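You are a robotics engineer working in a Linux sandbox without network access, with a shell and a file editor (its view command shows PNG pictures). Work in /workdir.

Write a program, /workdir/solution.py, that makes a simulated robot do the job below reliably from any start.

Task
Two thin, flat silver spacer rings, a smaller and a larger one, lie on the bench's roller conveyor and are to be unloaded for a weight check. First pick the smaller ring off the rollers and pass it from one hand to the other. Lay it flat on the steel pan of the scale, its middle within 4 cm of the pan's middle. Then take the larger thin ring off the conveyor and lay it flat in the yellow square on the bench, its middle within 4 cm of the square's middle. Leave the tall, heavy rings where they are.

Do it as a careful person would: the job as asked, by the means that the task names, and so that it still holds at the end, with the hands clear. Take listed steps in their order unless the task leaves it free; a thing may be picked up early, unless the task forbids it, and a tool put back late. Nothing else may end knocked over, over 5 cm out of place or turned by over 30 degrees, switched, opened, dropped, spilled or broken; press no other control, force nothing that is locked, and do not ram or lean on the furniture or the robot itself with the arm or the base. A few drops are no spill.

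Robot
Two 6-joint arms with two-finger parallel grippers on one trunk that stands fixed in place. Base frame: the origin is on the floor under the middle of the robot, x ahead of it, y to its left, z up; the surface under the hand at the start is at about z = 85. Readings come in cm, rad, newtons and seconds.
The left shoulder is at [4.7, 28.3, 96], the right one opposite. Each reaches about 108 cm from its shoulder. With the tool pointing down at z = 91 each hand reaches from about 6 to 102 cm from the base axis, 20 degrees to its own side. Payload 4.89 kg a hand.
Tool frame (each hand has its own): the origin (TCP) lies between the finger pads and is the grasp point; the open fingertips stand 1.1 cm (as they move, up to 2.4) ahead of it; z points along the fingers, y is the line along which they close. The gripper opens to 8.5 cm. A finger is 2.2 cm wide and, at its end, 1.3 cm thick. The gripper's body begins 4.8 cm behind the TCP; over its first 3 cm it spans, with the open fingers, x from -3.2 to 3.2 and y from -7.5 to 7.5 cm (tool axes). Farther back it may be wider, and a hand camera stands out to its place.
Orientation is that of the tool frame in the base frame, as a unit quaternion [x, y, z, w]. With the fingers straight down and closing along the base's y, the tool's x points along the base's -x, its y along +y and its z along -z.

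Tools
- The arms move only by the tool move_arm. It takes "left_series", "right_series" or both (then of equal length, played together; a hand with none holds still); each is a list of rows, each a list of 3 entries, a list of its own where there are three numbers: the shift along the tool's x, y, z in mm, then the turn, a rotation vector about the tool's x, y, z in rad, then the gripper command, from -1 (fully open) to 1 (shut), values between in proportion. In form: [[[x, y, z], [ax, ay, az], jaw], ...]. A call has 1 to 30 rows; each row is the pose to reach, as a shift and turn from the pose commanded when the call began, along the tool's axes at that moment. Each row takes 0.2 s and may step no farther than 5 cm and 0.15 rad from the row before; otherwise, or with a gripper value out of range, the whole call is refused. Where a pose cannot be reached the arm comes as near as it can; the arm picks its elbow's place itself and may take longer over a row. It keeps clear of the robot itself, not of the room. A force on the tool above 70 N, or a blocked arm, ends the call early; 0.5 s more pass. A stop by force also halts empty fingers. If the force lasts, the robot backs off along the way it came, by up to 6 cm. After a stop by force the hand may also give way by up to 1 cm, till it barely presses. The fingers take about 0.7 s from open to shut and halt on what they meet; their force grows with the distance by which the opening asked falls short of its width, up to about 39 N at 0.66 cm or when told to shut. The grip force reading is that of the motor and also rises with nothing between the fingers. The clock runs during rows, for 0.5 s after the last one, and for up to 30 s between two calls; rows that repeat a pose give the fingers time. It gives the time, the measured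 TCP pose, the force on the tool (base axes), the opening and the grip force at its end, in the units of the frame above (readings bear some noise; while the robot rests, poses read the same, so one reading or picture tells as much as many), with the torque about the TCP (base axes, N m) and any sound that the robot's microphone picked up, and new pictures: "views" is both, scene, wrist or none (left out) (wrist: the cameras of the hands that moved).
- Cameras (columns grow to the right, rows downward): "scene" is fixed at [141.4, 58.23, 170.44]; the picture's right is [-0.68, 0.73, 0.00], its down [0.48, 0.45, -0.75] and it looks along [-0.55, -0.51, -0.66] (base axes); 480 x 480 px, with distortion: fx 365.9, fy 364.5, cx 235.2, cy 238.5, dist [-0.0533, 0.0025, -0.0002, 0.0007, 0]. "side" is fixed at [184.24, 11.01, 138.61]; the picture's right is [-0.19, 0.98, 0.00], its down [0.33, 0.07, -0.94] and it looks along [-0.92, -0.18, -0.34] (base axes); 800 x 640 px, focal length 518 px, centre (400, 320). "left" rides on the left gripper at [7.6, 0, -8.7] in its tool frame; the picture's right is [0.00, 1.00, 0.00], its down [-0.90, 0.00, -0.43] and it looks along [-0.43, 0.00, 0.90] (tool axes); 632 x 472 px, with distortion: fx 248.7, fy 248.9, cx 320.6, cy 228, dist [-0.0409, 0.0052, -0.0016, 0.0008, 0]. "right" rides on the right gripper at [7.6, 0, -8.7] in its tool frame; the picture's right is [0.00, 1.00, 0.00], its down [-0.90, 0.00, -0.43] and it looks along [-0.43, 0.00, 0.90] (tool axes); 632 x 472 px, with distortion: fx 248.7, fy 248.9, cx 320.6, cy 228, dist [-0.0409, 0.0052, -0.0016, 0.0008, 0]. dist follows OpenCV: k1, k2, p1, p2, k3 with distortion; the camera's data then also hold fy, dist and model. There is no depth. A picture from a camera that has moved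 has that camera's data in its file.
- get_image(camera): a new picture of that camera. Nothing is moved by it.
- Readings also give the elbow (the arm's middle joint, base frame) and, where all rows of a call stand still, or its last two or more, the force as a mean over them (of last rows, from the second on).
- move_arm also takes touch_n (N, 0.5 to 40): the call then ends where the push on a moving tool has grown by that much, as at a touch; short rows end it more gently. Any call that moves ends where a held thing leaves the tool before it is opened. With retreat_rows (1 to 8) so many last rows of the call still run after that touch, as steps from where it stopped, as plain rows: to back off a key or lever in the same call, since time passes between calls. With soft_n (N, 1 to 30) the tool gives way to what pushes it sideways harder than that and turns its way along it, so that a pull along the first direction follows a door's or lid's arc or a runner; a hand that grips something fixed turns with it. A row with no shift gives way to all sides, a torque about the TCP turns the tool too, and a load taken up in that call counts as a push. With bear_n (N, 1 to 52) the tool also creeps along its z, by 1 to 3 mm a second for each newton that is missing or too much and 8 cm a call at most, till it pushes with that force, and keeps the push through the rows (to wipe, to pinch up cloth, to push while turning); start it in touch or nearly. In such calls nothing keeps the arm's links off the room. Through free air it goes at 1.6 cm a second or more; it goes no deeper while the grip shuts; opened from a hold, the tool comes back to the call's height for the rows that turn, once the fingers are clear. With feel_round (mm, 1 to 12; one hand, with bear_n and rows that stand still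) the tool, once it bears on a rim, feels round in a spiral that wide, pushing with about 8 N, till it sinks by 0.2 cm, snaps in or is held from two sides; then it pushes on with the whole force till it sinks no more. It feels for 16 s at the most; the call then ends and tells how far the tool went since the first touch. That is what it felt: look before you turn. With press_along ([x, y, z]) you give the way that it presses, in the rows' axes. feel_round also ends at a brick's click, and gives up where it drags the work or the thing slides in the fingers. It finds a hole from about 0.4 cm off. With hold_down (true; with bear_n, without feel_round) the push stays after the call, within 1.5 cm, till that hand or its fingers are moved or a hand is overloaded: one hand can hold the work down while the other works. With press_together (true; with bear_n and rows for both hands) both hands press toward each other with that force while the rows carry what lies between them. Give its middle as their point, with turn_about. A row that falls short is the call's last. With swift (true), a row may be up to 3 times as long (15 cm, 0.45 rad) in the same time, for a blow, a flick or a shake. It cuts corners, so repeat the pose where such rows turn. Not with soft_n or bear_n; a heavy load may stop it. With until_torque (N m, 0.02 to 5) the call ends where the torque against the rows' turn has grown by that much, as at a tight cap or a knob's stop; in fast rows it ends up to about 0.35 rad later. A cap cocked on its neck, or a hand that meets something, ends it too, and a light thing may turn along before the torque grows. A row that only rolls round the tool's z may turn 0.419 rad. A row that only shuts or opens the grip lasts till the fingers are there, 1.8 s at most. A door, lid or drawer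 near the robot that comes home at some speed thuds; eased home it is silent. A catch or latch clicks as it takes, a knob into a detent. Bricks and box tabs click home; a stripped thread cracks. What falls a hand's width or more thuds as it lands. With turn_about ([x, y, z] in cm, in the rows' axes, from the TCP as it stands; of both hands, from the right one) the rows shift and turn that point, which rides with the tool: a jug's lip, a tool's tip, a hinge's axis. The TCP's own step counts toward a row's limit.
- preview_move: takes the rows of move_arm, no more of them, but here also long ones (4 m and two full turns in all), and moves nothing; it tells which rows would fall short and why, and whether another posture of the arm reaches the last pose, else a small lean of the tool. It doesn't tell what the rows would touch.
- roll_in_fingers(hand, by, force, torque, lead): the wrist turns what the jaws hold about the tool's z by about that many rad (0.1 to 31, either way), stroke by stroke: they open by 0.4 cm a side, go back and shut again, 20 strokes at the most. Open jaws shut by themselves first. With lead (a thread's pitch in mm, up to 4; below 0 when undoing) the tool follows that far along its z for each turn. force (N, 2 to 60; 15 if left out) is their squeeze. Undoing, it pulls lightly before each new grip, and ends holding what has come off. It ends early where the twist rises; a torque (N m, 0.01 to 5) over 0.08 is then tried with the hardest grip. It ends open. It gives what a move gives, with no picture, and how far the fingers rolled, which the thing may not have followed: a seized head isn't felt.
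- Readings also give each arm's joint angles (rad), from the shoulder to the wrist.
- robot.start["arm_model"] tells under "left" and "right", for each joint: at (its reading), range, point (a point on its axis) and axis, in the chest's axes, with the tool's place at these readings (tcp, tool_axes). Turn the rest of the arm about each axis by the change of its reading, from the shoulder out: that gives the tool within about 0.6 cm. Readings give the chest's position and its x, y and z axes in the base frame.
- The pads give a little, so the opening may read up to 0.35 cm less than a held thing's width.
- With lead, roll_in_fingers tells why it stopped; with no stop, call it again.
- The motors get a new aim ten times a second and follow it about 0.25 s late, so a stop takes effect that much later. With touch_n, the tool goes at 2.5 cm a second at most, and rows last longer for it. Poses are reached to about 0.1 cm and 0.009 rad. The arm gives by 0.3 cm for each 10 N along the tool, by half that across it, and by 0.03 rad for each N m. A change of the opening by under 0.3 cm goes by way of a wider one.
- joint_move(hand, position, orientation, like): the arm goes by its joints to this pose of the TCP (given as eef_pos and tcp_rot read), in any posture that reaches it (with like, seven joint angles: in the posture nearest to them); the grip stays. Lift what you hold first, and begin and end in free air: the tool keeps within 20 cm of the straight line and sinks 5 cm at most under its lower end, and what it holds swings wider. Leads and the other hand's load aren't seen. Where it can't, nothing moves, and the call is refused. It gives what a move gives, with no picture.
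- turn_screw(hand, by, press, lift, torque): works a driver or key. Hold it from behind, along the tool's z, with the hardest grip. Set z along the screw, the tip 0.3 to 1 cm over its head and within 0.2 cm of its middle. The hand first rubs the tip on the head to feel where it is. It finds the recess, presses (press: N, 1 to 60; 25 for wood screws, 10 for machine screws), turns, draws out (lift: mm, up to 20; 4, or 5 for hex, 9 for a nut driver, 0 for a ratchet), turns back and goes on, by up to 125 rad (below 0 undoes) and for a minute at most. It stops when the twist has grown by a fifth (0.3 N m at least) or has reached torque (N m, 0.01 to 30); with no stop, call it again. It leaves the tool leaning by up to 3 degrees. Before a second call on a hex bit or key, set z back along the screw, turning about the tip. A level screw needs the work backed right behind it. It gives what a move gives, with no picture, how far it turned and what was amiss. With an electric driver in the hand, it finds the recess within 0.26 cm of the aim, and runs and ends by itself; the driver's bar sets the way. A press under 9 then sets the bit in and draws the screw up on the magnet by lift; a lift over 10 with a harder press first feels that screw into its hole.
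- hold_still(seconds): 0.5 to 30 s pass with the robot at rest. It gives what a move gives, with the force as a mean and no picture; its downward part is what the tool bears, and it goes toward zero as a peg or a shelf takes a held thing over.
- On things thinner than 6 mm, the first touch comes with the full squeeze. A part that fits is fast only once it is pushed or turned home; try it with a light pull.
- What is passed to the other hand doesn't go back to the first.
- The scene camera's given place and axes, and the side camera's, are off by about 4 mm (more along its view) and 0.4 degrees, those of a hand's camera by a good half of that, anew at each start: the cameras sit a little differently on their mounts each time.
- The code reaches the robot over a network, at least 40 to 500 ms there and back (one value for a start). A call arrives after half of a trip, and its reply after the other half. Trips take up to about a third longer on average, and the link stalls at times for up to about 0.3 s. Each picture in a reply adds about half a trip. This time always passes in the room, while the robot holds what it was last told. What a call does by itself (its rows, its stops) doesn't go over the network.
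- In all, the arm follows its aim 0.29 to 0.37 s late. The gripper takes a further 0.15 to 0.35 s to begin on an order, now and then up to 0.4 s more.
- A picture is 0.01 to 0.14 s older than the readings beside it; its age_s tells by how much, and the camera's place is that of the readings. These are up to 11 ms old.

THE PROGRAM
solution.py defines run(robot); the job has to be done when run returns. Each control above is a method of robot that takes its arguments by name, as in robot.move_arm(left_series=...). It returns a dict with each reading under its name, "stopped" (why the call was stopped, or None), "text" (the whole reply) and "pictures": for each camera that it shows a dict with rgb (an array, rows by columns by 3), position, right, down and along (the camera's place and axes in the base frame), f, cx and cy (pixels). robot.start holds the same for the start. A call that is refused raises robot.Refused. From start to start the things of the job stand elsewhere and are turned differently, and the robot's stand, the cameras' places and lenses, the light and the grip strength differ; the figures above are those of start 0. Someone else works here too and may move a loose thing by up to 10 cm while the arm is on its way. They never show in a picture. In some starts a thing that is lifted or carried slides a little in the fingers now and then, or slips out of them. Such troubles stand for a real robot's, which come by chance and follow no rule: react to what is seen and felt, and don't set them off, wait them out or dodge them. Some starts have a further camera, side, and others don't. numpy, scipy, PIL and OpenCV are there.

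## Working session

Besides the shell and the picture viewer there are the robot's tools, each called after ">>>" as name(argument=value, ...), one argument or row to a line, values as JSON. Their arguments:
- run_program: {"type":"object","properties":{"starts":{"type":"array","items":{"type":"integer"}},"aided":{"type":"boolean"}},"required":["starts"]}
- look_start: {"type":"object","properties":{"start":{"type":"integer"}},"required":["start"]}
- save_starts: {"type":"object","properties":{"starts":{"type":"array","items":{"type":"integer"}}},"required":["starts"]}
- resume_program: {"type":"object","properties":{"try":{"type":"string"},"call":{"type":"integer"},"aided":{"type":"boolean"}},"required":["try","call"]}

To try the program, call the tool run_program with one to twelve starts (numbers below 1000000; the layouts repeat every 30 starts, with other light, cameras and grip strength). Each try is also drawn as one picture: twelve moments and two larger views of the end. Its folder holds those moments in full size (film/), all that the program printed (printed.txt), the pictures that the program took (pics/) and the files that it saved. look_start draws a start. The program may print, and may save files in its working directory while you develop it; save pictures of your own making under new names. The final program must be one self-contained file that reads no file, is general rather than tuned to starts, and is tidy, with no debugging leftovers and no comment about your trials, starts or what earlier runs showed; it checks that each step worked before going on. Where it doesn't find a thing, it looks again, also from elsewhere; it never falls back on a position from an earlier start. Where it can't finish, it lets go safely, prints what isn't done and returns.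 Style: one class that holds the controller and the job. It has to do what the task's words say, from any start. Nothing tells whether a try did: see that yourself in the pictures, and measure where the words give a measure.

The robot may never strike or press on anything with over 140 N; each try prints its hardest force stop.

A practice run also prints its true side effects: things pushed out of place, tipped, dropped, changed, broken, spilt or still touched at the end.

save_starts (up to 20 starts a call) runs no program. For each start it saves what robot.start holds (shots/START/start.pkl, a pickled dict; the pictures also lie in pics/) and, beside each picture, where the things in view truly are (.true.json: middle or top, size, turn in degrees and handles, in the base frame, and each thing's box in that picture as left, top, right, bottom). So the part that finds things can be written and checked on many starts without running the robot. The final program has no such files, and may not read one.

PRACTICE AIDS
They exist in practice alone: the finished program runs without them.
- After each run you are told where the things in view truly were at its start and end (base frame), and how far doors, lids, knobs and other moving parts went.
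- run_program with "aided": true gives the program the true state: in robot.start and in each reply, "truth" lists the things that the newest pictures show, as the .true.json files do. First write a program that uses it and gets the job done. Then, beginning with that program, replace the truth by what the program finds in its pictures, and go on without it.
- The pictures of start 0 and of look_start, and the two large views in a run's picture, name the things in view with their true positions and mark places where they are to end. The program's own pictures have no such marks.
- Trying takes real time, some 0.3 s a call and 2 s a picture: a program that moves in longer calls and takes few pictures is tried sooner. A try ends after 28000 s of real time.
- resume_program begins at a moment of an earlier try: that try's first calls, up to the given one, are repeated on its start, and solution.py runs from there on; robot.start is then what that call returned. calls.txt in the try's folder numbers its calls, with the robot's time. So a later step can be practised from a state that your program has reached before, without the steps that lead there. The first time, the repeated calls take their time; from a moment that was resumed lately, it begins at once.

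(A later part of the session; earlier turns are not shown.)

```bash
cd /workdir && sed -n 330,660p solution.py
```

```text
        self.held[hand] = self.in_tool(seen, *self.pose(hand))
        return True

    def fit_in_fingers(self, view, hand, ring):
        """Fit a ring that may have swung or sagged about the fingertips."""
        position, axes = self.pose(hand)
        tip = position + (TIP - THICK / 2) * axes[:, 2]
        fits = []
        for sag, swing in itertools.product((-0.5, -0.25, 0.0, 0.25, 0.5), (-0.3, 0.0, 0.3)):
            turn = Rotation.from_rotvec(axes @ (sag, swing, 0.0))
            fits.append(self.fit_ring(view, ring.name, tip + turn.apply(ring.centre - tip),
                                      turn.apply(ring.normal), 0.4, 0.1, starts=1))
        return max(fits, key=lambda fit: fit.score)

    def held_ring(self, hand):
        position, axes = self.pose(hand)
        held = self.held[hand]
        return Ring(held.name, position + axes @ held.centre, axes @ held.normal)

    @staticmethod
    def in_tool(ring, position, axes):
        return Ring(ring.name, axes.T @ (ring.centre - position), axes.T @ ring.normal)

    # ------------------------------------------------------- passing and laying

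    def hand_over(self):
        """Pass the small ring, level and low over the bare bench, from left to right."""
        if not self.transport("left", np.append(self.meeting_place()[:2], CARRY_LOW + 1.0), 0.0):
            return False
        ring = self.held_ring("left")
        position, axes = self.taking_pose(ring)
        self.travel("right", position + (0.0, -10.0, 8.0), axes, PINCH_GAP)
        for height in (3.5, 2.0, 2.0):
            self.move("right", position + height * ring.normal, axes, step=2.0, touch_n=6)
            if not self.check_hold("left"):
                return False
            ring, aimed = self.held_ring("left"), position
            position, axes = self.taking_pose(ring)
            if np.linalg.norm(position - aimed) < 0.4:
                break
        view = self.picture("right")
        self.calibrate("right", view, self.fit_ring(view, ring.name, ring.centre, ring.normal, 0.4, 0.04), ring)
        if not self.grasp("right", ring, position, axes):
            self.park("right")
            if self.check_hold("left"):
                self.set_down("left")
            return False
        self.let_go("left")
        self.passed = self.holding("right")
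        self.back_off("left", ring.normal)
        self.park("left")
        return self.check_hold("right")

    def meeting_place(self):
        return self.square.origin + self.square.axes @ (-SQUARE_SIDE / 2, 0.0, THICK / 2)

    def taking_pose(self, ring):
        """The right hand's pinch, across the ring from the left hand's."""
        position, axes = self.pose("left")
        tilt = Rotation.align_vectors([ring.normal], [UP])[0].as_matrix()
        across = tilt.T @ (position + TIP * axes[:, 2] - ring.centre)
        turn = np.arctan2(-across[0], across[1])
        fingers = Rotation.from_rotvec(-turn * UP).apply(tilt.T @ axes[:, 2])
        lean = min(np.arctan2(fingers[0], -fingers[2]) - LEAN_APART, 0.0)
        return self.pinch_pose(ring, turn, 1, lean, below=0.2)

    def lay(self, hand, goal):
        """Carry the held ring to the goal and set it down there. False if either step failed."""
        twist = self.posture(hand, *self.pose(hand))[1]
        turn = self.plan_laying(hand, self.held[hand], goal, twist)[1]
        return self.transport(hand, goal + 3.0 * UP, turn) and self.set_down(hand, goal, turn)

    def plan_laying(self, hand, held, goal, twist_now):
        """The (cost, turn) with which the hand best lays the ring at the goal."""
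        options = []
        for turn in np.radians(np.arange(-130, 131, 10)):
            stretch, twist = self.posture(hand, *self.level_pose(held, goal + 3.0 * UP, turn))
            awkward = abs(twist - twist_now) > MAX_ROLL or abs(twist) > MAX_TWIST
            options.append((0.1 * abs(twist - twist_now) + self.stretch_cost(stretch) + 10.0 * awkward, turn))
        return min(options)

    def level_pose(self, held, centre, turn):
        """The tool pose that holds the ring level with its middle at the given place."""
        upright = self.hand_axes(turn, 0.0)
        axes = Rotation.align_vectors([UP], [upright @ held.normal])[0].as_matrix() @ upright
        return centre - axes @ held.centre, axes

    def transport(self, hand, target, turn):
        """Carry the ring to the target, keeping it level, low and away from the controls."""
        points = self.route(self.held_ring(hand).centre, target)
        axes = self.pose(hand)[1]
        first_turn = np.arctan2(-axes[0, 1], axes[1, 1])
        lengths = np.cumsum([np.linalg.norm((b - a)[:2]) for a, b in zip(points, points[1:])]) + 1e-6
        for point, share in zip(points[1:], lengths / lengths[-1]):
            position, axes = self.level_pose(self.held[hand], point, first_turn + share * (turn - first_turn))
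            if not self.carry(hand, self.within_reach(hand, position, axes), axes):
                return False
        return self.check_hold(hand)

    def route(self, start, end):
        """Waypoints from start to end that go round the control box and the scale's display."""
        corners = [start[:2]]
        x, y, _ = self.conveyor.axes.T @ (start - self.conveyor.origin)
        if y > -8.0:
            crossing = max(y, 25.0) if x > 0.0 else y
            corners += [(self.conveyor.origin + self.conveyor.axes @ point)[:2]
                        for point in ((x, crossing, 0.0), (min(x, -13.0), crossing, 0.0), (-13.0, -12.0, 0.0))]
        if end[2] > PAN_TOP and np.hypot(*(end - self.pan.origin)[:2]) < PAN_SIDE / 2:
            x, y, _ = self.pan.axes.T @ (start - self.pan.origin)
            if x < -10.0 or y > 26.0:
                corners.append((self.pan.origin + self.pan.axes @ (-6.0, 25.0, 0.0))[:2])
        corners.append(end[:2])
        heights = [max(CARRY_LOW, self.surface(np.linspace(a, b, 25), 8.0).max() + 3.0)
                   for a, b in zip(corners, corners[1:])]
        points = [np.append(corner, max(before, after))
                  for corner, before, after in zip(corners, [0.0] + heights, heights + [end[2]])] + [end]
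        return [start] + [a for a, b in zip(points, points[1:]) if np.linalg.norm(b - a) > 0.5] + [end]

    def carry(self, hand, position, axes, step=3.0, **options):
        self.move(hand, position, axes, step=step, **options)
        return self.still_holds(hand)

    def set_down(self, hand, goal=None, turn=None):
        """Lower the ring till it touches, let go and lift the hand. Without a goal: right here.

        True if the ring was down when the fingers opened.
        """
        position, axes = self.pose(hand)
        if goal is None:
            goal = self.held_ring(hand).centre
            goal[2] = self.surface(goal, RADIUS[self.held[hand].name]) + THICK / 2
            position = position + goal - self.held_ring(hand).centre
        else:
            position, axes = self.level_pose(self.held[hand], goal, turn)
            position = self.within_reach(hand, position, axes)
        if not self.carry(hand, position + 1.5 * UP, axes, step=1.5):
            return False
        if not self.carry(hand, position - 1.5 * UP, axes, step=0.25, touch_n=2):
            return False
        down = self.held_ring(hand).centre[2] < goal[2] + 1.0
        self.let_go(hand)
        self.back_off(hand)
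        return down

    # ------------------------------------------------------ finding the furniture

    def survey(self):
        """Find the square, the pan and the conveyor, adding views till a closer look confirms them."""
        views = [self.view(picture) for picture in self.robot.start["pictures"].values()]
        middle, whole = np.array([80.0, 0.0, 0.0]), (55.0, 90.0)
        for spot in (None, (75.0, -15.0), (75.0, -50.0), (65.0, 15.0)):
            if spot is not None:
                views.append(self.look("right", np.append(spot, BENCH), 42.0))
            self.square = self.find_square(views, middle, whole)
            self.pan = self.square and self.find_pan(views, middle, whole)
            self.conveyor = self.square and self.find_conveyor(views, middle, whole)
            if self.pan and self.conveyor and self.survey_from_above():
                return
        if not (self.pan and self.conveyor):
            raise RuntimeError("the square, the pan or the conveyor was not found")

    def survey_from_above(self):
        """Measure the three places with the hand's camera. True if it sees them all."""
        near = (22.0, 22.0)
        over_square, over_pan = ([self.look("right", frame.origin, height)]
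                                 for frame, height in ((self.square, 40.0), (self.pan, 36.0)))
        square = self.find_square(over_square, self.square.origin, near)
        self.square = square or self.square
        conveyor = self.find_conveyor(over_square, self.conveyor.origin, near)
        pan = self.find_pan(over_pan, self.pan.origin, near)
        self.conveyor, self.pan = conveyor or self.conveyor, pan or self.pan
        return all((square, conveyor, pan))

    def find_square(self, views, middle, half):
        def tape(rgb):
            return self.edge_field(np.minimum(rgb[..., :1], rgb[..., 1:2]) - rgb[..., 2:], 1.0, 3.0)
        field, points = self.plane_map(views, np.append(middle[:2], BENCH), half, tape)
        return self.best_square(field, points, SQUARE_SIDE, 1.5, 0.12)

    def find_pan(self, views, middle, half):
        field, points = self.plane_map(views, np.append(middle[:2], PAN_TOP), half,
                                       lambda rgb: self.edge_field(rgb, 0.8, 3.0))
        apart = np.linalg.norm((points - self.square.origin)[..., :2], axis=2) > 0.8 * PAN_SIDE
        return self.best_square(field, points, PAN_SIDE, 1.0, 0.12, apart)

    def find_conveyor(self, views, middle, half):
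        """Find the green button with the red one beside it; the conveyor is square to the tape."""
        def colours(rgb):
            red, green, blue = np.moveaxis(rgb, 2, 0)
            both = np.dstack([green - np.maximum(red, blue), red - np.maximum(green, blue)])
            return cv2.GaussianBlur(both, (0, 0), 1.5) - cv2.GaussianBlur(both, (0, 0), 6.0)
        field, points = self.plane_map(views, np.append(middle[:2], BUTTON_TOP), half, colours)
        cell = points[0, 1, 0] - points[0, 0, 0]
        options = []
        for quarter in range(4):
            axes = self.square.axes @ Rotation.from_rotvec(quarter * np.pi / 2 * UP).as_matrix()
            red = ndimage.shift(field[..., 1], -axes[1::-1, 0] * BUTTON_PITCH / cell, order=1)
            score = np.minimum(field[..., 0], red)
            best = np.unravel_index(score.argmax(), score.shape)
            options.append(SimpleNamespace(origin=points[best], axes=axes, score=score[best]))
        best = max(options, key=lambda frame: frame.score)
        return best if best.score > 8.0 else None

    def plane_map(self, views, middle, half, feature, cell=0.4):
        """A feature of the pictures on a level plane, averaged over the cameras that see each point."""
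        total, count = 0.0, 0.0
        for view in views:
            rgb, valid, points = self.rectify(view, middle, half, cell)
            if view.on_hand:
                valid &= ndimage.minimum_filter(rgb.max(axis=2), 3) > 35
            total = total + feature(rgb) * valid[..., None]
            count = count + valid[..., None]
        return total / np.maximum(count, 1), points

    @staticmethod
    def best_square(field, points, side, blur, least, allowed=1.0):
        """The square with edges along all four sides and none inside, or None."""
        cell = points[0, 1, 0] - points[0, 0, 0]
        rows, columns = field.shape[:2]
        length, reach = int(side / cell) | 1, side / cell / 2
        inside = cv2.blur(np.hypot(field[..., 0], field[..., 1]), (int(0.8 * length),) * 2)
        field = cv2.GaussianBlur(field, (0, 0), blur)

        def best_at(yaw):
            cos, sin = np.cos(yaw), np.sin(yaw)
            along = field[..., 0] * np.cos(2 * yaw) + field[..., 1] * np.sin(2 * yaw)
            sides = []
            for sign, (dx, dy) in ((1, (cos, sin)), (-1, (-sin, cos))):
                kernel = np.zeros((length, length), np.float32)
                steps = np.linspace(-0.95 * reach, 0.95 * reach, 4 * length)
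                np.add.at(kernel, (np.rint(length // 2 + steps * dx).astype(int),
                                   np.rint(length // 2 - steps * dy).astype(int)), sign / len(steps))
                lines = cv2.filter2D(along, -1, kernel, borderType=cv2.BORDER_CONSTANT)
                sides += [cv2.warpAffine(lines, np.array([[1, 0, way * dx], [0, 1, way * dy]]), (columns, rows))
                          for way in (-reach, reach)]
            score = (0.6 * np.mean(sides, axis=0) + 0.4 * np.min(sides, axis=0) - 0.5 * inside) * allowed
            peak = np.unravel_index(score.argmax(), score.shape)
            axes = Rotation.from_rotvec(yaw * UP).as_matrix()
            return SimpleNamespace(origin=points[peak], axes=axes, score=score[peak])

        best = max(map(best_at, np.radians(np.arange(-45, 45, 5))), key=lambda frame: frame.score)
        outline = np.abs(np.abs((points - best.origin) @ best.axes).max(axis=2) - side / 2) < 1.5
        best = best_at(np.angle(np.square(field[outline] @ (1, 1j)).sum()) / 4)
        return best if best.score > least else None

    def furniture(self):
        return (self.conveyor, CONVEYOR_BLOCKS), (self.pan, SCALE_BLOCKS)

    @staticmethod
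    def block_gaps(frame, blocks, points):
        """The level distance from each point to each block; negative inside."""
        local = (np.atleast_2d(points)[:, :2] - frame.origin[:2]) @ frame.axes[:2, :2]
        x0, x1, y0, y1, _ = np.array(blocks).T
        x, y = local[:, :1], local[:, 1:]
        return np.max([x0 - x, x - x1, y0 - y, y - y1], axis=0)

    def surface(self, points, margin):
        """The height of the highest furniture within the margin of each point."""
        heights = [np.where(self.block_gaps(frame, blocks, points) < margin, np.array(blocks)[:, 4], 0.0).max(axis=1)
                   for frame, blocks in self.furniture()]
        return BENCH + np.max(heights, axis=0).reshape(np.shape(points)[:-1])

    # ---------------------------------------------------------- finding the rings

    def find_ring(self, hand, name):
        """Search till the ring is seen plainly; failing that, take the best sighting."""
        sightings = []
        for spot in self.places_to_look(hand, name):
            ring = self.inspect(hand, name, spot) if self.can_look(hand, spot) else None
            if ring is not None:
                sightings.append(ring)
                if ring.score > LIKELY:
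                    break
        if not sightings:
            raise RuntimeError("it was not found")
        self.last_seen[name] = max(sightings, key=lambda ring: ring.score)
        return self.last_seen[name]

    def places_to_look(self, hand, name):
        """Where the ring was last and round about, then wherever wider views suggest."""
        last = self.last_seen[name]
        if last is not None:
            for offset in ((0.0, 0.0), (0.0, 16.0), (-14.0, 0.0), (14.0, 0.0), (0.0, -16.0)):
                spot = last.centre[:2] + offset
                yield np.append(spot, self.surface(spot, 0.0))
        bed = self.conveyor.origin + self.conveyor.axes @ (18.0, 28.0, 0.0)
        for spot in (bed, self.square.origin, bed + self.conveyor.axes @ (-30.0, 0.0, 0.0), self.pan.origin):
            if self.can_look(hand, spot):
                views = [self.look(hand, spot, 34.0)] + [self.picture(camera) for camera in self.fixed_cameras]
                yield from self.ring_guesses(views, name)

    def ring_guesses(self, views, name):
        """The likeliest places of a ring lying flat on the bench, the rollers or the pan."""
        peaks = []
        for index, view in enumerate(views):
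            for level in (BENCH, ROLLER_TOP):
                peaks += [(score, index, centre)
                          for score, centre in self.ring_peaks(view, name, self.square.origin, level, (45.0, 90.0), 6)
                          if self.surface(centre, -2.0) <= level + 2.0 and level <= self.surface(centre, 2.0)]
        votes = []
        for _, _, centre in peaks:
            support = [max([score for score, index, other in peaks
                            if index == camera and np.linalg.norm(other - centre) < 3.5], default=0.2)
                       for camera in range(len(views))]
            votes.append((sum(support) + max(support), centre))
        guesses = []
        for _, centre in sorted(votes, key=lambda vote: -vote[0]):
            if all(np.linalg.norm(centre - guess) > 8.0 for guess in guesses):
                guesses.append(centre)
        return guesses[:2]

    def inspect(self, hand, name, spot, confirm=True):
        """Find the ring near the spot with the hand's camera; None if it is not seen there."""
        for swing in (0.0, 0.6):
            view = self.look(hand, spot, max(21.0, BENCH + 26.0 - spot[2]), swing)
            rings = self.rings_near(view, name, spot)
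            self.last_seen.update({key: fit for key, fit in rings.items() if key == name or fit.score > CERTAIN})
            ring = rings.get(name)
            if ring is not None:
                if confirm and ring.score < CERTAIN:
                    return self.inspect(hand, name, ring.centre + 15.0 * ring.normal * (1, 1, 0), confirm=False)
                return ring
        return None

    def rings_near(self, view, wanted, spot):
        """The rings seen near the spot, by name. One outline is never taken for both."""
        fits = [fit for name in RADIUS for fit in self.resting_fits(view, name, self.lying_poses(view, name, spot))]
        if not any(fit.name == wanted and fit.flat and fit.score > CERTAIN for fit in fits):
            fits += self.resting_fits(view, wanted, self.leaning_poses(view, wanted, spot))
        rings = {}
        for fit in sorted(fits, key=lambda fit: -fit.score):
```

```bash
cd /workdir && sed -n 660,965p solution.py
```

```text
        for fit in sorted(fits, key=lambda fit: -fit.score):
            ray = self.unit(fit.centre - view.position)
            if all(np.linalg.norm(np.cross(ring.centre - view.position, ray)) > 4.0 for ring in rings.values()):
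                rings.setdefault(fit.name, fit)
        return rings

    def resting_fits(self, view, name, poses):
        fits = [self.settled(view, self.fit_ring(view, name, *pose, 0.4, 0.06)) for pose in poses]
        return [fit for fit in fits if fit.score > POSSIBLE and self.rests(fit)
                and self.unit(view.position - fit.centre) @ fit.normal > 0.45]

    def lying_poses(self, view, name, spot):
        """The likeliest (centre, normal) of a ring that lies about flat."""
        return [(centre, UP) for level in (BENCH, ROLLER_TOP, RAIL_TOP)
                for _, centre in self.ring_peaks(view, name, spot, level, (30.0, 30.0), 3)
                if self.surface(centre, -2.0) <= level + 2.0 and level <= self.surface(centre, 4.0)]

    def leaning_poses(self, view, name, spot):
        """The likeliest (centre, normal) of a ring that stands on the bench and leans on the furniture."""
        blurred = SimpleNamespace(**{**vars(view), "edges": cv2.GaussianBlur(view.edges, (0, 0), 2.0)})
        steps = np.arange(-20.0, 20.0, 0.4)
        feet = np.array([(spot[0] + x, spot[1] + y, BENCH) for x in steps for y in steps])
        feet = feet[self.surface(feet, 0.5) == BENCH]
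        poses = []
        sides = self.square.axes.T[:2]
        for away, tilt in itertools.product([*sides, *-sides], np.radians(range(26, 80, 7))):
            normal, slope = np.cos(tilt) * UP + np.sin(tilt) * away, np.sin(tilt) * UP - np.cos(tilt) * away
            rest = min((ROLLER_TOP - BENCH) / slope[2], 2 * RADIUS[name]) * slope
            near = (self.surface(feet + rest, 2.5) > BENCH) & (self.surface(feet + rest, -1.5) == BENCH)
            centres = feet[near] + RADIUS[name] * slope + normal * THICK / 2
            if len(centres):
                scores = self.ring_scores(blurred, name, centres, np.tile(normal, (len(centres), 1)), 32)
                poses.append((scores.max(), centres[scores.argmax()], normal))
        return [pose[1:] for pose in sorted(poses, key=lambda pose: -pose[0])[:3]]

    def rests(self, ring):
        """Whether a ring so placed would lie on the furniture, neither in it nor floating."""
        underside = ring.centre - ring.normal * THICK / 2 + RADIUS[ring.name] * self.circle(ring.normal, 48)
        sunk = (self.surface(underside, -1.2) - underside[:, 2]).max()
        afloat = (underside[:, 2] - self.surface(underside, 1.2)).min()
        return sunk < 1.0 and afloat < 1.0

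    @staticmethod
    def settled(view, ring):
        """A ring that is seen to lie flat takes the height of what it lies on."""
        for level in (BENCH, ROLLER_TOP):
            if ring.normal[2] > np.cos(0.09) and abs(ring.centre[2] - THICK / 2 - level) < view.height_error:
                return ring._replace(centre=np.append(ring.centre[:2], level + THICK / 2), normal=UP, flat=True)
        return ring

    def ring_peaks(self, view, name, middle, level, half, count, cell=0.25):
        """The (score, centre) of the places where a ring seems to lie flat on that level."""
        rgb, valid, points = self.rectify(view, np.append(middle[:2], level + THICK / 2), half, cell)
        field = self.edge_field(rgb, 0.8, 1.2) * valid[..., None]
        size = int((RADIUS[name] + 1.0) / cell)
        y, x = np.mgrid[-size:size + 1, -size:size + 1] * cell
        distance, angle = np.hypot(x, y), np.arctan2(y, x)
        edges = []
        for radius in (RADIUS[name], RADIUS[name] - RIM):
            band = np.exp(-0.5 * ((distance - radius) / cell) ** 2)
            edges.append(sum(cv2.filter2D(field[..., k], -1, wave(2 * angle) * band / band.sum(),
                                          borderType=cv2.BORDER_CONSTANT)
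                             for k, wave in enumerate((np.cos, np.sin))))
        score = (sum(edges) + np.minimum(*edges)) / 3
        peaks = np.nonzero((score == ndimage.maximum_filter(score, int(3.0 / cell))) & (score > 0.1))
        order = np.argsort(-score[peaks])[:count]
        return list(zip(score[peaks][order], points[peaks][order]))

    def fit_ring(self, view, name, centre, normal, shift, tilt, starts=3):
        """Refine a ring's pose against the picture's edges by the cross-entropy method."""
        random = np.random.default_rng(0)
        across = self.plane_axes(normal)
        ray = self.unit(centre - view.position)

        def poses(x):
            return centre + x[:, :3] @ [*across, ray], self.unit(normal + x[:, 3:] @ across)

        weights = np.linspace(2.0, 0.3, 26)
        weights /= weights.sum()
        results = []
        for _ in range(starts):
            mean, spread = np.zeros(5), np.diag(np.square([shift, shift, 1.5 * shift, tilt, tilt]))
            for _ in range(9):
                trials = random.multivariate_normal(mean, spread, 260)
                trials[0] = mean
                elite = trials[np.argsort(-self.ring_scores(view, name, *poses(trials), 48))[:len(weights)]]
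                moved = weights @ elite - mean
                mean = mean + moved
                scatter = ((elite - mean).T * weights) @ (elite - mean)
                spread = 1.1 * scatter + 0.15 * spread + 0.3 * np.outer(moved, moved)
            results.append(mean)
        centres, normals = poses(np.array(results))
        scores = self.ring_scores(view, name, centres, normals, 96)
        best = scores.argmax()
        return Ring(name, centres[best], normals[best], scores[best])

    def ring_scores(self, view, name, centres, normals, samples):
        """How well the outer and the inner outline of each given ring follow the picture's edges.

        Every direction along an outline counts alike, so that straight edges earn nothing.
        """
        facing = normals * np.sign(((view.position - centres) * normals).sum(axis=1, keepdims=True))
        outward, half = self.circle(facing, samples), facing[:, None] * THICK / 2
        scores = []
        for radius, wall_side in ((RADIUS[name], 1), (RADIUS[name] - RIM, -1)):
            wall = centres[:, None] + radius * outward
            upper, lower = self.project(view, wall + half), self.project(view, wall - half)
            tangent = np.roll(upper, -1, axis=1) - np.roll(upper, 1, axis=1)
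            angle = 2 * np.arctan2(tangent[..., 0], -tangent[..., 1])
            direction = np.dstack([np.cos(angle), np.sin(angle)])
            bend = np.linalg.norm(np.roll(direction, -1, axis=1) - np.roll(direction, 1, axis=1), axis=2) + 1e-6
            on_upper, on_lower = ((self.sample(view.edges, line) * direction).sum(axis=2) for line in (upper, lower))
            wall_seen = wall_side * ((view.position - wall) * outward).sum(axis=2) > 0
            scores.append(np.average(np.where(wall_seen, 0.65 * on_lower + 0.55 * on_upper, on_upper), 1, bend))
        return (sum(scores) + np.minimum(*scores)) / 3

    # ------------------------------------------------------------------ pictures

    def look(self, hand, spot, height, swing=0.0):
        """Take a picture of the spot with the hand's camera, from that height over it."""
        self.travel(hand, *self.look_pose(hand, spot, height, swing), FULL_GAP)
        return self.picture(hand)

    def look_pose(self, hand, spot, height, swing=0.0):
        offset = spot - self.arms[hand].base
        turn = np.arctan2(offset[1], offset[0]) + swing
        for lean in np.radians(np.arange(5, 46, 5)):
            axes = self.hand_axes(turn, lean)
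            back = height * np.tan(lean + 0.2) * np.array([np.cos(turn), np.sin(turn), 0.0])
            position = spot + height * UP - back - axes @ CAMERA
            if self.posture(hand, position, axes)[0] < 0.96:
                break
        return self.within_reach(hand, position, axes), axes

    def can_look(self, hand, spot):
        return np.hypot(*(spot - self.arms[hand].base)[:2]) < 105.0

    def picture(self, camera):
        reply = self.robot.get_image(camera=camera)
        self.reading = {**self.reading, **reply}
        view = self.view(reply["pictures"][camera])
        if camera in self.camera_shift:
            view.position += view.axes @ self.camera_shift[camera]
            view.height_error /= 2
        return view

    def calibrate(self, hand, view, seen, known):
        """Once for each hand: correct its camera's place by a ring whose height is known."""
        if hand not in self.camera_shift and seen.score > GLIMPSED:
            self.camera_shift[hand] = (known.centre[2] - seen.centre[2]) * UP @ view.axes

    def view(self, picture):
        rgb = np.asarray(picture["rgb"], np.float32)
        position = np.array(picture["position"], float)
        axes = Rotation.from_matrix(np.array([picture[key] for key in ("right", "down", "along")]).T).as_matrix()
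        on_hand = any(np.linalg.norm(position - self.pose(hand)[0]) < 15.0 for hand in self.arms)
        return SimpleNamespace(
            rgb=rgb, edges=self.edge_field(rgb, 0.8, 1.2), position=position, axes=axes, on_hand=on_hand,
            height_error=1.5, focal=np.array([picture["f"], picture.get("fy", picture["f"])]),
            principal=np.array([picture["cx"], picture["cy"]]), dist=picture.get("dist", np.zeros(5)))

    @staticmethod
    def project(view, points):
        local = (points - view.position) @ view.axes
        x, y = np.moveaxis(local[..., :2] / np.maximum(local[..., 2:], 1e-3), -1, 0)
        k1, k2, p1, p2, k3 = view.dist
        r2 = np.minimum(x * x + y * y, 4.0)
        gain = 1 + r2 * (k1 + r2 * (k2 + r2 * k3))
        bent = np.stack([x * gain + 2 * p1 * x * y + p2 * (r2 + 2 * x * x),
                         y * gain + p1 * (r2 + 2 * y * y) + 2 * p2 * x * y], axis=-1)
        return np.where((r2 < 4.0)[..., None], bent * view.focal + view.principal, -1e3).astype(np.float32)

    @staticmethod
    def sample(image, pixels):
        return cv2.remap(image, pixels, None, cv2.INTER_LINEAR)

    def rectify(self, view, middle, half, cell):
        """The picture as it lies on a level plane: colours, where they are valid, and the plane's points."""
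        x, y = np.meshgrid(*(np.arange(-size, size + cell / 2, cell) for size in half))
        points = middle + np.dstack([x, y, np.zeros_like(x)])
        pixels = self.project(view, points)
        valid = ((pixels > 1) & (pixels < np.array(view.rgb.shape[1::-1]) - 2)).all(axis=2)
        return self.sample(view.rgb, pixels), ndimage.minimum_filter(valid, 5), points

    @staticmethod
    def edge_field(image, blur, floor):
        """Each pixel's edge direction as a doubled-angle vector, scaled by the local contrast."""
        image = np.atleast_3d(cv2.GaussianBlur(image, (0, 0), blur))
        gx, gy = (np.atleast_3d(cv2.Scharr(image, -1, *order, scale=1 / 32)) for order in ((1, 0), (0, 1)))
        xx, yy, xy = (gx * gx).mean(axis=2), (gy * gy).mean(axis=2), (gx * gy).mean(axis=2)
        contrast = cv2.GaussianBlur(xx + yy, (0, 0), 2.0) + 0.5 * (xx + yy) + floor ** 2
        return np.dstack([(xx - yy) / contrast, 2 * xy / contrast])

    @staticmethod
    def unit(vectors):
        return vectors / np.linalg.norm(vectors, axis=-1, keepdims=True)

    @staticmethod
    def plane_axes(normal):
        first = RingUnloader.unit(np.cross((0.0, 1.0, 1e-3), normal))
        return np.array([first, np.cross(normal, first)])

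    @staticmethod
    def circle(normal, samples):
        first, second = RingUnloader.plane_axes(normal)[..., None, :]
        angles = np.linspace(0.0, 2 * np.pi, samples, endpoint=False)[:, None]
        return first * np.cos(angles) + second * np.sin(angles)

    # ---------------------------------------------------------------------- arms

    def pose(self, hand):
        return (np.array(self.reading[f"{hand}_eef_pos"], float),
                Rotation.from_quat(self.reading[f"{hand}_tcp_rot"]).as_matrix())

    def move(self, hand, position, axes, gap=None, step=4.0, **options):
        """Go to the pose in a straight line, easing in and out. False if a touch or a slip ended it."""
        if gap is not None:
            self.jaw[hand] = 1.0 - 2.0 * gap / FULL_GAP
        here, here_axes = self.pose(hand)
        shift = here_axes.T @ (position - here)
        turn = Rotation.from_matrix(here_axes.T @ axes).as_rotvec()
        count = int(np.ceil(max(np.linalg.norm(shift) / step, np.linalg.norm(turn) / 0.13, 1.0)))
        if count > 27:
            halfway = (here + position) / 2, here_axes @ Rotation.from_rotvec(turn / 2).as_matrix()
            return all(self.move(hand, *pose, step=step, **options) for pose in (halfway, (position, axes)))
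        pace = [0.5] + [1.0] * (count - 1) + [0.5] if count > 1 else [1.0]
        shares = np.cumsum(pace) / count
        rows = [[(10 * share * shift).tolist(), (share * turn).tolist(), self.jaw[hand]] for share in shares]
        self.reading = self.robot.move_arm(**{f"{hand}_series": rows}, **options)
        stopped = self.reading["stopped"]
        if stopped and "left the tool" in stopped:
            return not any(self.held.values()) and self.move(hand, position, axes, step=step, **options)
        if stopped and "touch_n" not in options:
            raise RuntimeError(stopped)
        return not stopped

    def set_gap(self, hand, gap):
        self.jaw[hand] = 1.0 - 2.0 * gap / FULL_GAP
        rows = [[[0.0] * 3, [0.0] * 3, self.jaw[hand]]] * 3
        self.reading = self.robot.move_arm(**{f"{hand}_series": rows})

    def rise(self, hand):
        position, axes = self.pose(hand)
        if position[2] < TRAVEL - 1.0:
            self.move(hand, self.within_reach(hand, np.append(position[:2], TRAVEL), axes), axes)

    def travel(self, hand, position, axes, gap):
        """Take the empty hand to a pose, over everything on the bench."""
        self.rise(hand)
        if abs(self.posture(hand, *self.pose(hand))[1] - self.posture(hand, position, axes)[1]) > MAX_ROLL:
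            self.move(hand, *self.look_pose(hand, np.append(self.pose(hand)[0][:2], BENCH), 30.0))
        self.move(hand, np.append(position[:2], max(position[2], TRAVEL - 1.0)), axes, gap)
        if position[2] < TRAVEL - 1.0:
            self.move(hand, position, axes)

    def park(self, hand):
        """Draw the hand back in front of its own shoulder."""
        position = np.append(self.arms[hand].base[:2] + (46.0, 0.0), TRAVEL + 9.0)
        if np.linalg.norm(self.pose(hand)[0] - position) > 3.0:
            self.travel(hand, position, self.hand_axes(0.0, 0.0), FULL_GAP)

    @staticmethod
    def other(name):
        return {"left": "right", "right": "left", "small": "large", "large": "small"}[name]

    @staticmethod
    def hand_axes(turn, lean):
        """Fingers down, turned about the vertical and leaning forward about their closing line."""
        return Rotation.from_euler("ZY", (turn, np.pi - lean)).as_matrix()

    @staticmethod
    def measure_arm(start, hand):
        """The arm's base and link lengths, from the robot's own model."""
        model = start["arm_model"][hand]
        point, axis = np.array(model["point"]), np.array(model["axis"])
        wrist = point[5] + axis[5] * ((point[6] - point[5]) @ axis[5])
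        links = [np.linalg.norm(np.cross(point[b] - point[a], axis[1])) for a, b in ((1, 3), (3, 4))]
        return SimpleNamespace(base=point[0] + start["chest position"], length=sum(links),
                               sideways=(wrist - point[0]) @ axis[1], wrist=np.linalg.norm(wrist - point[5]),
                               tool=np.linalg.norm(model["tcp"] - wrist))

    def posture(self, hand, position, axes):
        """How far the arm is stretched at this pose (1 is straight), and how far its wrist is twisted."""
        arm = self.arms[hand]
        wrist = position - arm.tool * axes[:, 2] - arm.base
        heading = np.arctan2(wrist[1], wrist[0]) - np.arcsin(np.clip(arm.sideways / np.hypot(*wrist[:2]), -1, 1))
        sideways = np.array([-np.sin(heading), np.cos(heading), 0.0])
        link = self.unit(np.cross(axes[:, 2], sideways))
        stretch = np.linalg.norm(np.cross(wrist - arm.wrist * link, sideways)) / arm.length
        return stretch, np.arctan2(-link @ axes[:, 1], -link @ axes[:, 0])

    def within_reach(self, hand, position, axes):
        """The position, drawn toward the arm's base as far as its reach demands."""
        inward = np.append((self.arms[hand].base - position)[:2], 0.0)
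        for share in np.arange(0.0, 0.5, 0.002):
            if self.posture(hand, position + share * inward, axes)[0] <= MAX_STRETCH:
                break
        return position + share * inward


def run(robot):
    RingUnloader(robot).run()
```

>>> run_program(
  starts=[1000,1001,1002,1003,1004,1005,1006,1007,1008,1009,1010,1011],
  aided=false,
)

```text
start 1000: the program ran to its end; ended at 155 s after 81 calls; force stops 0; side effects: none; picture: runs/022_start1000/film.png
truly, at the start (base frame, cm): small spacer ring middle [74.7, 36.4, 91.4], turned -92.0 degrees; scale pan top [84.5, -53.5, 91.0], turned -90.0 degrees; large spacer ring middle [93.1, 42.3, 91.4], turned 86.0 degrees; yellow square top [79.0, -14.0, 85.0], turned -90.0 degrees; track start button middle [66.0, 8.7, 91.7], slid to -0.0 (shut 0.0, open 0.4); track stop button middle [71.5, 8.7, 91.7], slid to -0.0 (shut 0.0, open 0.4); track direction switch middle [78.5, 8.7, 92.3], turned to 0.0 degrees (shut 0.0, open 70.0)
truly, at the end (base frame, cm): small spacer ring middle [84.3, -53.2, 91.4], turned -144.0 degrees; scale pan top [84.5, -53.5, 91.0], turned -90.0 degrees; large spacer ring middle [79.2, -13.8, 85.4], turned 87.0 degrees; yellow square top [79.0, -14.0, 85.0], turned -90.0 degrees; tare button middle [65.7, -61.0, 89.2], slid to -0.0 (shut 0.0, open 0.2); twenty-ninth bench conveyor roller middle [84.0, 42.4, 89.4], turned to -0.0 degrees (shut 0.0, open 360.0); thirtieth bench conveyor roller middle [84.0, 37.8, 89.4], turned to 0.0 degrees (shut 0.0, open 360.0); twenty-eighth bench conveyor roller middle [84.0, 46.9, 89.4], turned to 0.3 degrees (shut 0.0, open 360.0); thirty-first bench conveyor roller middle [84.0, 33.2, 89.4], turned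 to 0.0 degrees (shut 0.0, open 360.0); twenty-seventh bench conveyor roller middle [84.0, 51.5, 89.4], turned to 0.0 degrees (shut 0.0, open 360.0); bench scale middle [82.2, -53.5, 88.0], turned -90.0 degrees; track start button middle [66.0, 8.7, 91.7], slid to -0.0 (shut 0.0, open 0.4); thirty-second bench conveyor roller middle [84.0, 28.6, 89.4], turned to -0.0 degrees (shut 0.0, open 360.0); twenty-sixth bench conveyor roller middle [84.0, 56.1, 89.4], turned to 0.0 degrees (shut 0.0, open 360.0); thirty-third bench conveyor roller middle [84.0, 24.1, 89.4], turned to -0.0 degrees (shut 0.0, open 360.0); twenty-fifth bench conveyor roller middle [84.0, 60.7, 89.4], turned to 0.0 degrees (shut 0.0, open 360.0)
truly, parts that move: track start button slides from 0 (shut) to 4 (open) mm: -0 at the start, -0 to -0 on the way, -0 at the end; track stop button slides from 0 (shut) to 4 (open) mm: -0 at the start, -0 to -0 on the way, -0 at the end; track direction switch turns from 0 (shut) to 70 (open) degrees: 0 at the start, 0 to 0 on the way, 0 at the end; track power switch turns from 0 (shut) to 70 (open) degrees: 70 at the start, 70 to 70 on the way, 70 at the end; track emergency switch slides from 0 (shut) to 8 (open) mm: 0 at the start, 0 to 0 on the way, 0 at the end; tare button slides from 0 (shut) to 2 (open) mm: -0 at the start, -0 to -0 on the way, -0 at the end; tool drawer slides from 0 (shut) to 380 (open) mm: 0 at the start, 0 to 0 on the way, 0 at the end; thirtieth bench conveyor roller turns from 0 (shut) to 360 (open) degrees: -0 at the start, -0 to -0 on the way, 0 at the end
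Both rings are in place.

start 1001: the program ran to its end; ended at 215 s after 120 calls; force stops 0; side effects: none; picture: runs/022_start1001/film.png
truly, at the start (base frame, cm): small spacer ring middle [89.6, 33.6, 91.4], turned 116.0 degrees; scale pan top [84.5, -43.5, 91.0], turned -90.0 degrees; large spacer ring middle [83.1, 56.8, 91.4], turned 144.0 degrees; yellow square top [79.0, -4.0, 85.0], turned -90.0 degrees; track start button middle [66.0, 18.7, 91.7], slid to -0.0 (shut 0.0, open 0.4); track stop button middle [71.5, 18.7, 91.7], slid to -0.0 (shut 0.0, open 0.4); track direction switch middle [78.5, 18.7, 92.3], turned to 0.0 degrees (shut 0.0, open 70.0); thirty-fourth bench conveyor roller middle [84.0, 29.5, 89.4], turned to 0.0 degrees (shut 0.0, open 360.0); thirty-third bench conveyor roller middle [84.0, 34.1, 89.4], turned to -0.0 degrees (shut 0.0, open 360.0); tare button middle [65.7, -51.0, 89.2], slid to -0.0 (shut 0.0, open 0.2); thirty-second bench conveyor roller middle [84.0, 38.7, 89.4], turned to -0.0 degrees (shut 0.0, open 360.0); track power switch middle [87.5, 18.7, 92.3], turned to 70.0 degrees (shut 0.0, open 70.0); thirty-first bench conveyor roller middle [84.0, 43.2, 89.4], turned to -0.0 degrees (shut 0.0, open 360.0); tool drawer middle [52.2, -32.0, 72.0], slid to 0.0 (shut 0.0, open 38.0)
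truly, at the end (base frame, cm): small spacer ring middle [84.4, -43.4, 91.4], turned 72.0 degrees; scale pan top [84.5, -43.5, 91.0], turned -90.0 degrees; large spacer ring middle [79.1, -3.6, 85.4], turned 119.0 degrees; yellow square top [79.0, -4.0, 85.0], turned -90.0 degrees; tare button middle [65.7, -51.0, 89.2], slid to -0.0 (shut 0.0, open 0.2); track start button middle [66.0, 18.7, 91.7], slid to -0.0 (shut 0.0, open 0.4); track stop button middle [71.5, 18.7, 91.7], slid to -0.0 (shut 0.0, open 0.4); thirty-first bench conveyor roller middle [84.0, 43.2, 89.4], turned to -0.0 degrees (shut 0.0, open 360.0); thirty-second bench conveyor roller middle [84.0, 38.7, 89.4], turned to -0.1 degrees (shut 0.0, open 360.0); bench scale middle [82.3, -43.5, 88.0], turned -90.0 degrees; thirtieth bench conveyor roller middle [84.0, 47.8, 89.4], turned to -0.0 degrees (shut 0.0, open 360.0); thirty-third bench conveyor roller middle [84.0, 34.1, 89.4], turned to -0.0 degrees (shut 0.0, open 360.0); twenty-ninth bench conveyor roller middle [84.0, 52.4, 89.4], turned to 0.0 degrees (shut 0.0, open 360.0); track direction switch middle [78.5, 18.7, 92.3], turned to 0.0 degrees (shut 0.0, open 70.0); thirty-fourth bench conveyor roller middle [84.0, 29.5, 89.4], turned to 0.0 degrees (shut 0.0, open 360.0); twenty-eighth bench conveyor roller middle [84.0, 57.0, 89.4], turned to -0.0 degrees (shut 0.0, open 360.0)
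truly, parts that move: track start button slides from 0 (shut) to 4 (open) mm: -0 at the start, -0 to -0 on the way, -0 at the end; track stop button slides from 0 (shut) to 4 (open) mm: -0 at the start, -0 to -0 on the way, -0 at the end; track direction switch turns from 0 (shut) to 70 (open) degrees: 0 at the start, 0 to 0 on the way, 0 at the end; thirty-fourth bench conveyor roller turns from 0 (shut) to 360 (open) degrees: 0 at the start, 0 to 0 on the way, 0 at the end; thirty-third bench conveyor roller turns from 0 (shut) to 360 (open) degrees: -0 at the start, -0 to -0 on the way, -0 at the end; tare button slides from 0 (shut) to 2 (open) mm: -0 at the start, -0 to -0 on the way, -0 at the end; thirty-second bench conveyor roller turns from 0 (shut) to 360 (open) degrees: -0 at the start, -0.1 to -0 on the way, -0.1 at the end; track power switch turns from 0 (shut) to 70 (open) degrees: 70 at the start, 70 to 70 on the way, 70 at the end
The large ring has slipped out of the left hand.
The large ring has slipped out of the left hand.
The large ring has slipped out of the left hand.
Both rings are in place.

start 1002: the program ran to its end; ended at 159 s after 85 calls; force stops 0; side effects: none; picture: runs/022_start1002/film.png
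truly, at the start (base frame, cm): small spacer ring middle [78.0, 25.8, 91.4], turned 169.0 degrees; scale pan top [79.5, -53.5, 91.0], turned -90.0 degrees; large spacer ring middle [81.9, 48.0, 91.4], turned -141.0 degrees; yellow square top [74.0, -14.0, 85.0], turned -90.0 degrees; thirty-first bench conveyor roller middle [79.0, 33.2, 89.4], turned to -0.0 degrees (shut 0.0, open 360.0); thirtieth bench conveyor roller middle [79.0, 37.8, 89.4], turned to -0.0 degrees (shut 0.0, open 360.0); thirty-second bench conveyor roller middle [79.0, 28.6, 89.4], turned to -0.0 degrees (shut 0.0, open 360.0); twenty-ninth bench conveyor roller middle [79.0, 42.4, 89.4], turned to -0.0 degrees (shut 0.0, open 360.0); thirty-third bench conveyor roller middle [79.0, 24.1, 89.4], turned to -1.3 degrees (shut 0.0, open 360.0); twenty-eighth bench conveyor roller middle [79.0, 46.9, 89.4], turned to 0.0 degrees (shut 0.0, open 360.0); thirty-fourth bench conveyor roller middle [79.0, 19.5, 89.4], turned to -0.0 degrees (shut 0.0, open 360.0); twenty-seventh bench conveyor roller middle [79.0, 51.5, 89.4], turned to 0.0 degrees (shut 0.0, open 360.0); track stop button middle [66.5, 8.7, 91.7], slid to -0.0 (shut 0.0, open 0.4); track start button middle [61.0, 8.7, 91.7], slid to -0.0 (shut 0.0, open 0.4); track direction switch middle [73.5, 8.7, 92.3], turned to 0.0 degrees (shut 0.0, open 70.0); twenty-sixth bench conveyor roller middle [79.0, 56.1, 89.4], turned to 0.0 degrees (shut 0.0, open 360.0)
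truly, at the end (base frame, cm): small spacer ring middle [79.2, -53.9, 91.4], turned 129.0 degrees; scale pan top [79.5, -53.5, 91.0], turned -90.0 degrees; large spacer ring middle [74.7, -13.8, 85.4], turned -161.0 degrees; yellow square top [74.0, -14.0, 85.0], turned -90.0 degrees; tare button middle [60.7, -61.0, 89.2], slid to -0.0 (shut 0.0, open 0.2); twenty-ninth bench conveyor roller middle [79.0, 42.4, 89.4], turned to 0.0 degrees (shut 0.0, open 360.0); thirtieth bench conveyor roller middle [79.0, 37.8, 89.4], turned to -0.0 degrees (shut 0.0, open 360.0); twenty-eighth bench conveyor roller middle [79.0, 46.9, 89.4], turned to 0.0 degrees (shut 0.0, open 360.0); thirty-first bench conveyor roller middle [79.0, 33.2, 89.4], turned to 0.1 degrees (shut 0.0, open 360.0); twenty-seventh bench conveyor roller middle [79.0, 51.5, 89.4], turned to 0.0 degrees (shut 0.0, open 360.0); bench scale middle [77.2, -53.5, 88.0], turned -90.0 degrees; thirty-second bench conveyor roller middle [79.0, 28.6, 89.4], turned to 0.0 degrees (shut 0.0, open 360.0); twenty-sixth bench conveyor roller middle [79.0, 56.1, 89.4], turned to 0.0 degrees (shut 0.0, open 360.0); thirty-third bench conveyor roller middle [79.0, 24.1, 89.4], turned to -1.3 degrees (shut 0.0, open 360.0); track start button middle [61.0, 8.7, 91.7], slid to -0.0 (shut 0.0, open 0.4); tool drawer middle [47.2, -42.0, 72.0], slid to 0.0 (shut 0.0, open 38.0)
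truly, parts that move: thirty-first bench conveyor roller turns from 0 (shut) to 360 (open) degrees: -0 at the start, -0 to 0.1 on the way, 0.1 at the end; thirtieth bench conveyor roller turns from 0 (shut) to 360 (open) degrees: -0 at the start, -0 to -0 on the way, -0 at the end; thirty-second bench conveyor roller turns from 0 (shut) to 360 (open) degrees: -0 at the start, -0 to -0 on the way, 0 at the end; twenty-ninth bench conveyor roller turns from 0 (shut) to 360 (open) degrees: -0 at the start, -0 to -0 on the way, 0 at the end; thirty-third bench conveyor roller turns from 0 (shut) to 360 (open) degrees: -1.3 at the start, -1.3 to -1.3 on the way, -1.3 at the end; twenty-eighth bench conveyor roller turns from 0 (shut) to 360 (open) degrees: 0 at the start, 0 to 0 on the way, 0 at the end; thirty-fourth bench conveyor roller turns from 0 (shut) to 360 (open) degrees: -0 at the start, -0 to -0 on the way, -0 at the end; twenty-seventh bench conveyor roller turns from 0 (shut) to 360 (open) degrees: 0 at the start, 0 to 0 on the way, 0 at the end
Both rings are in place.

start 1003: the program ran to its end; ended at 156 s after 84 calls; force stops 0; side effects: none; picture: runs/022_start1003/film.png
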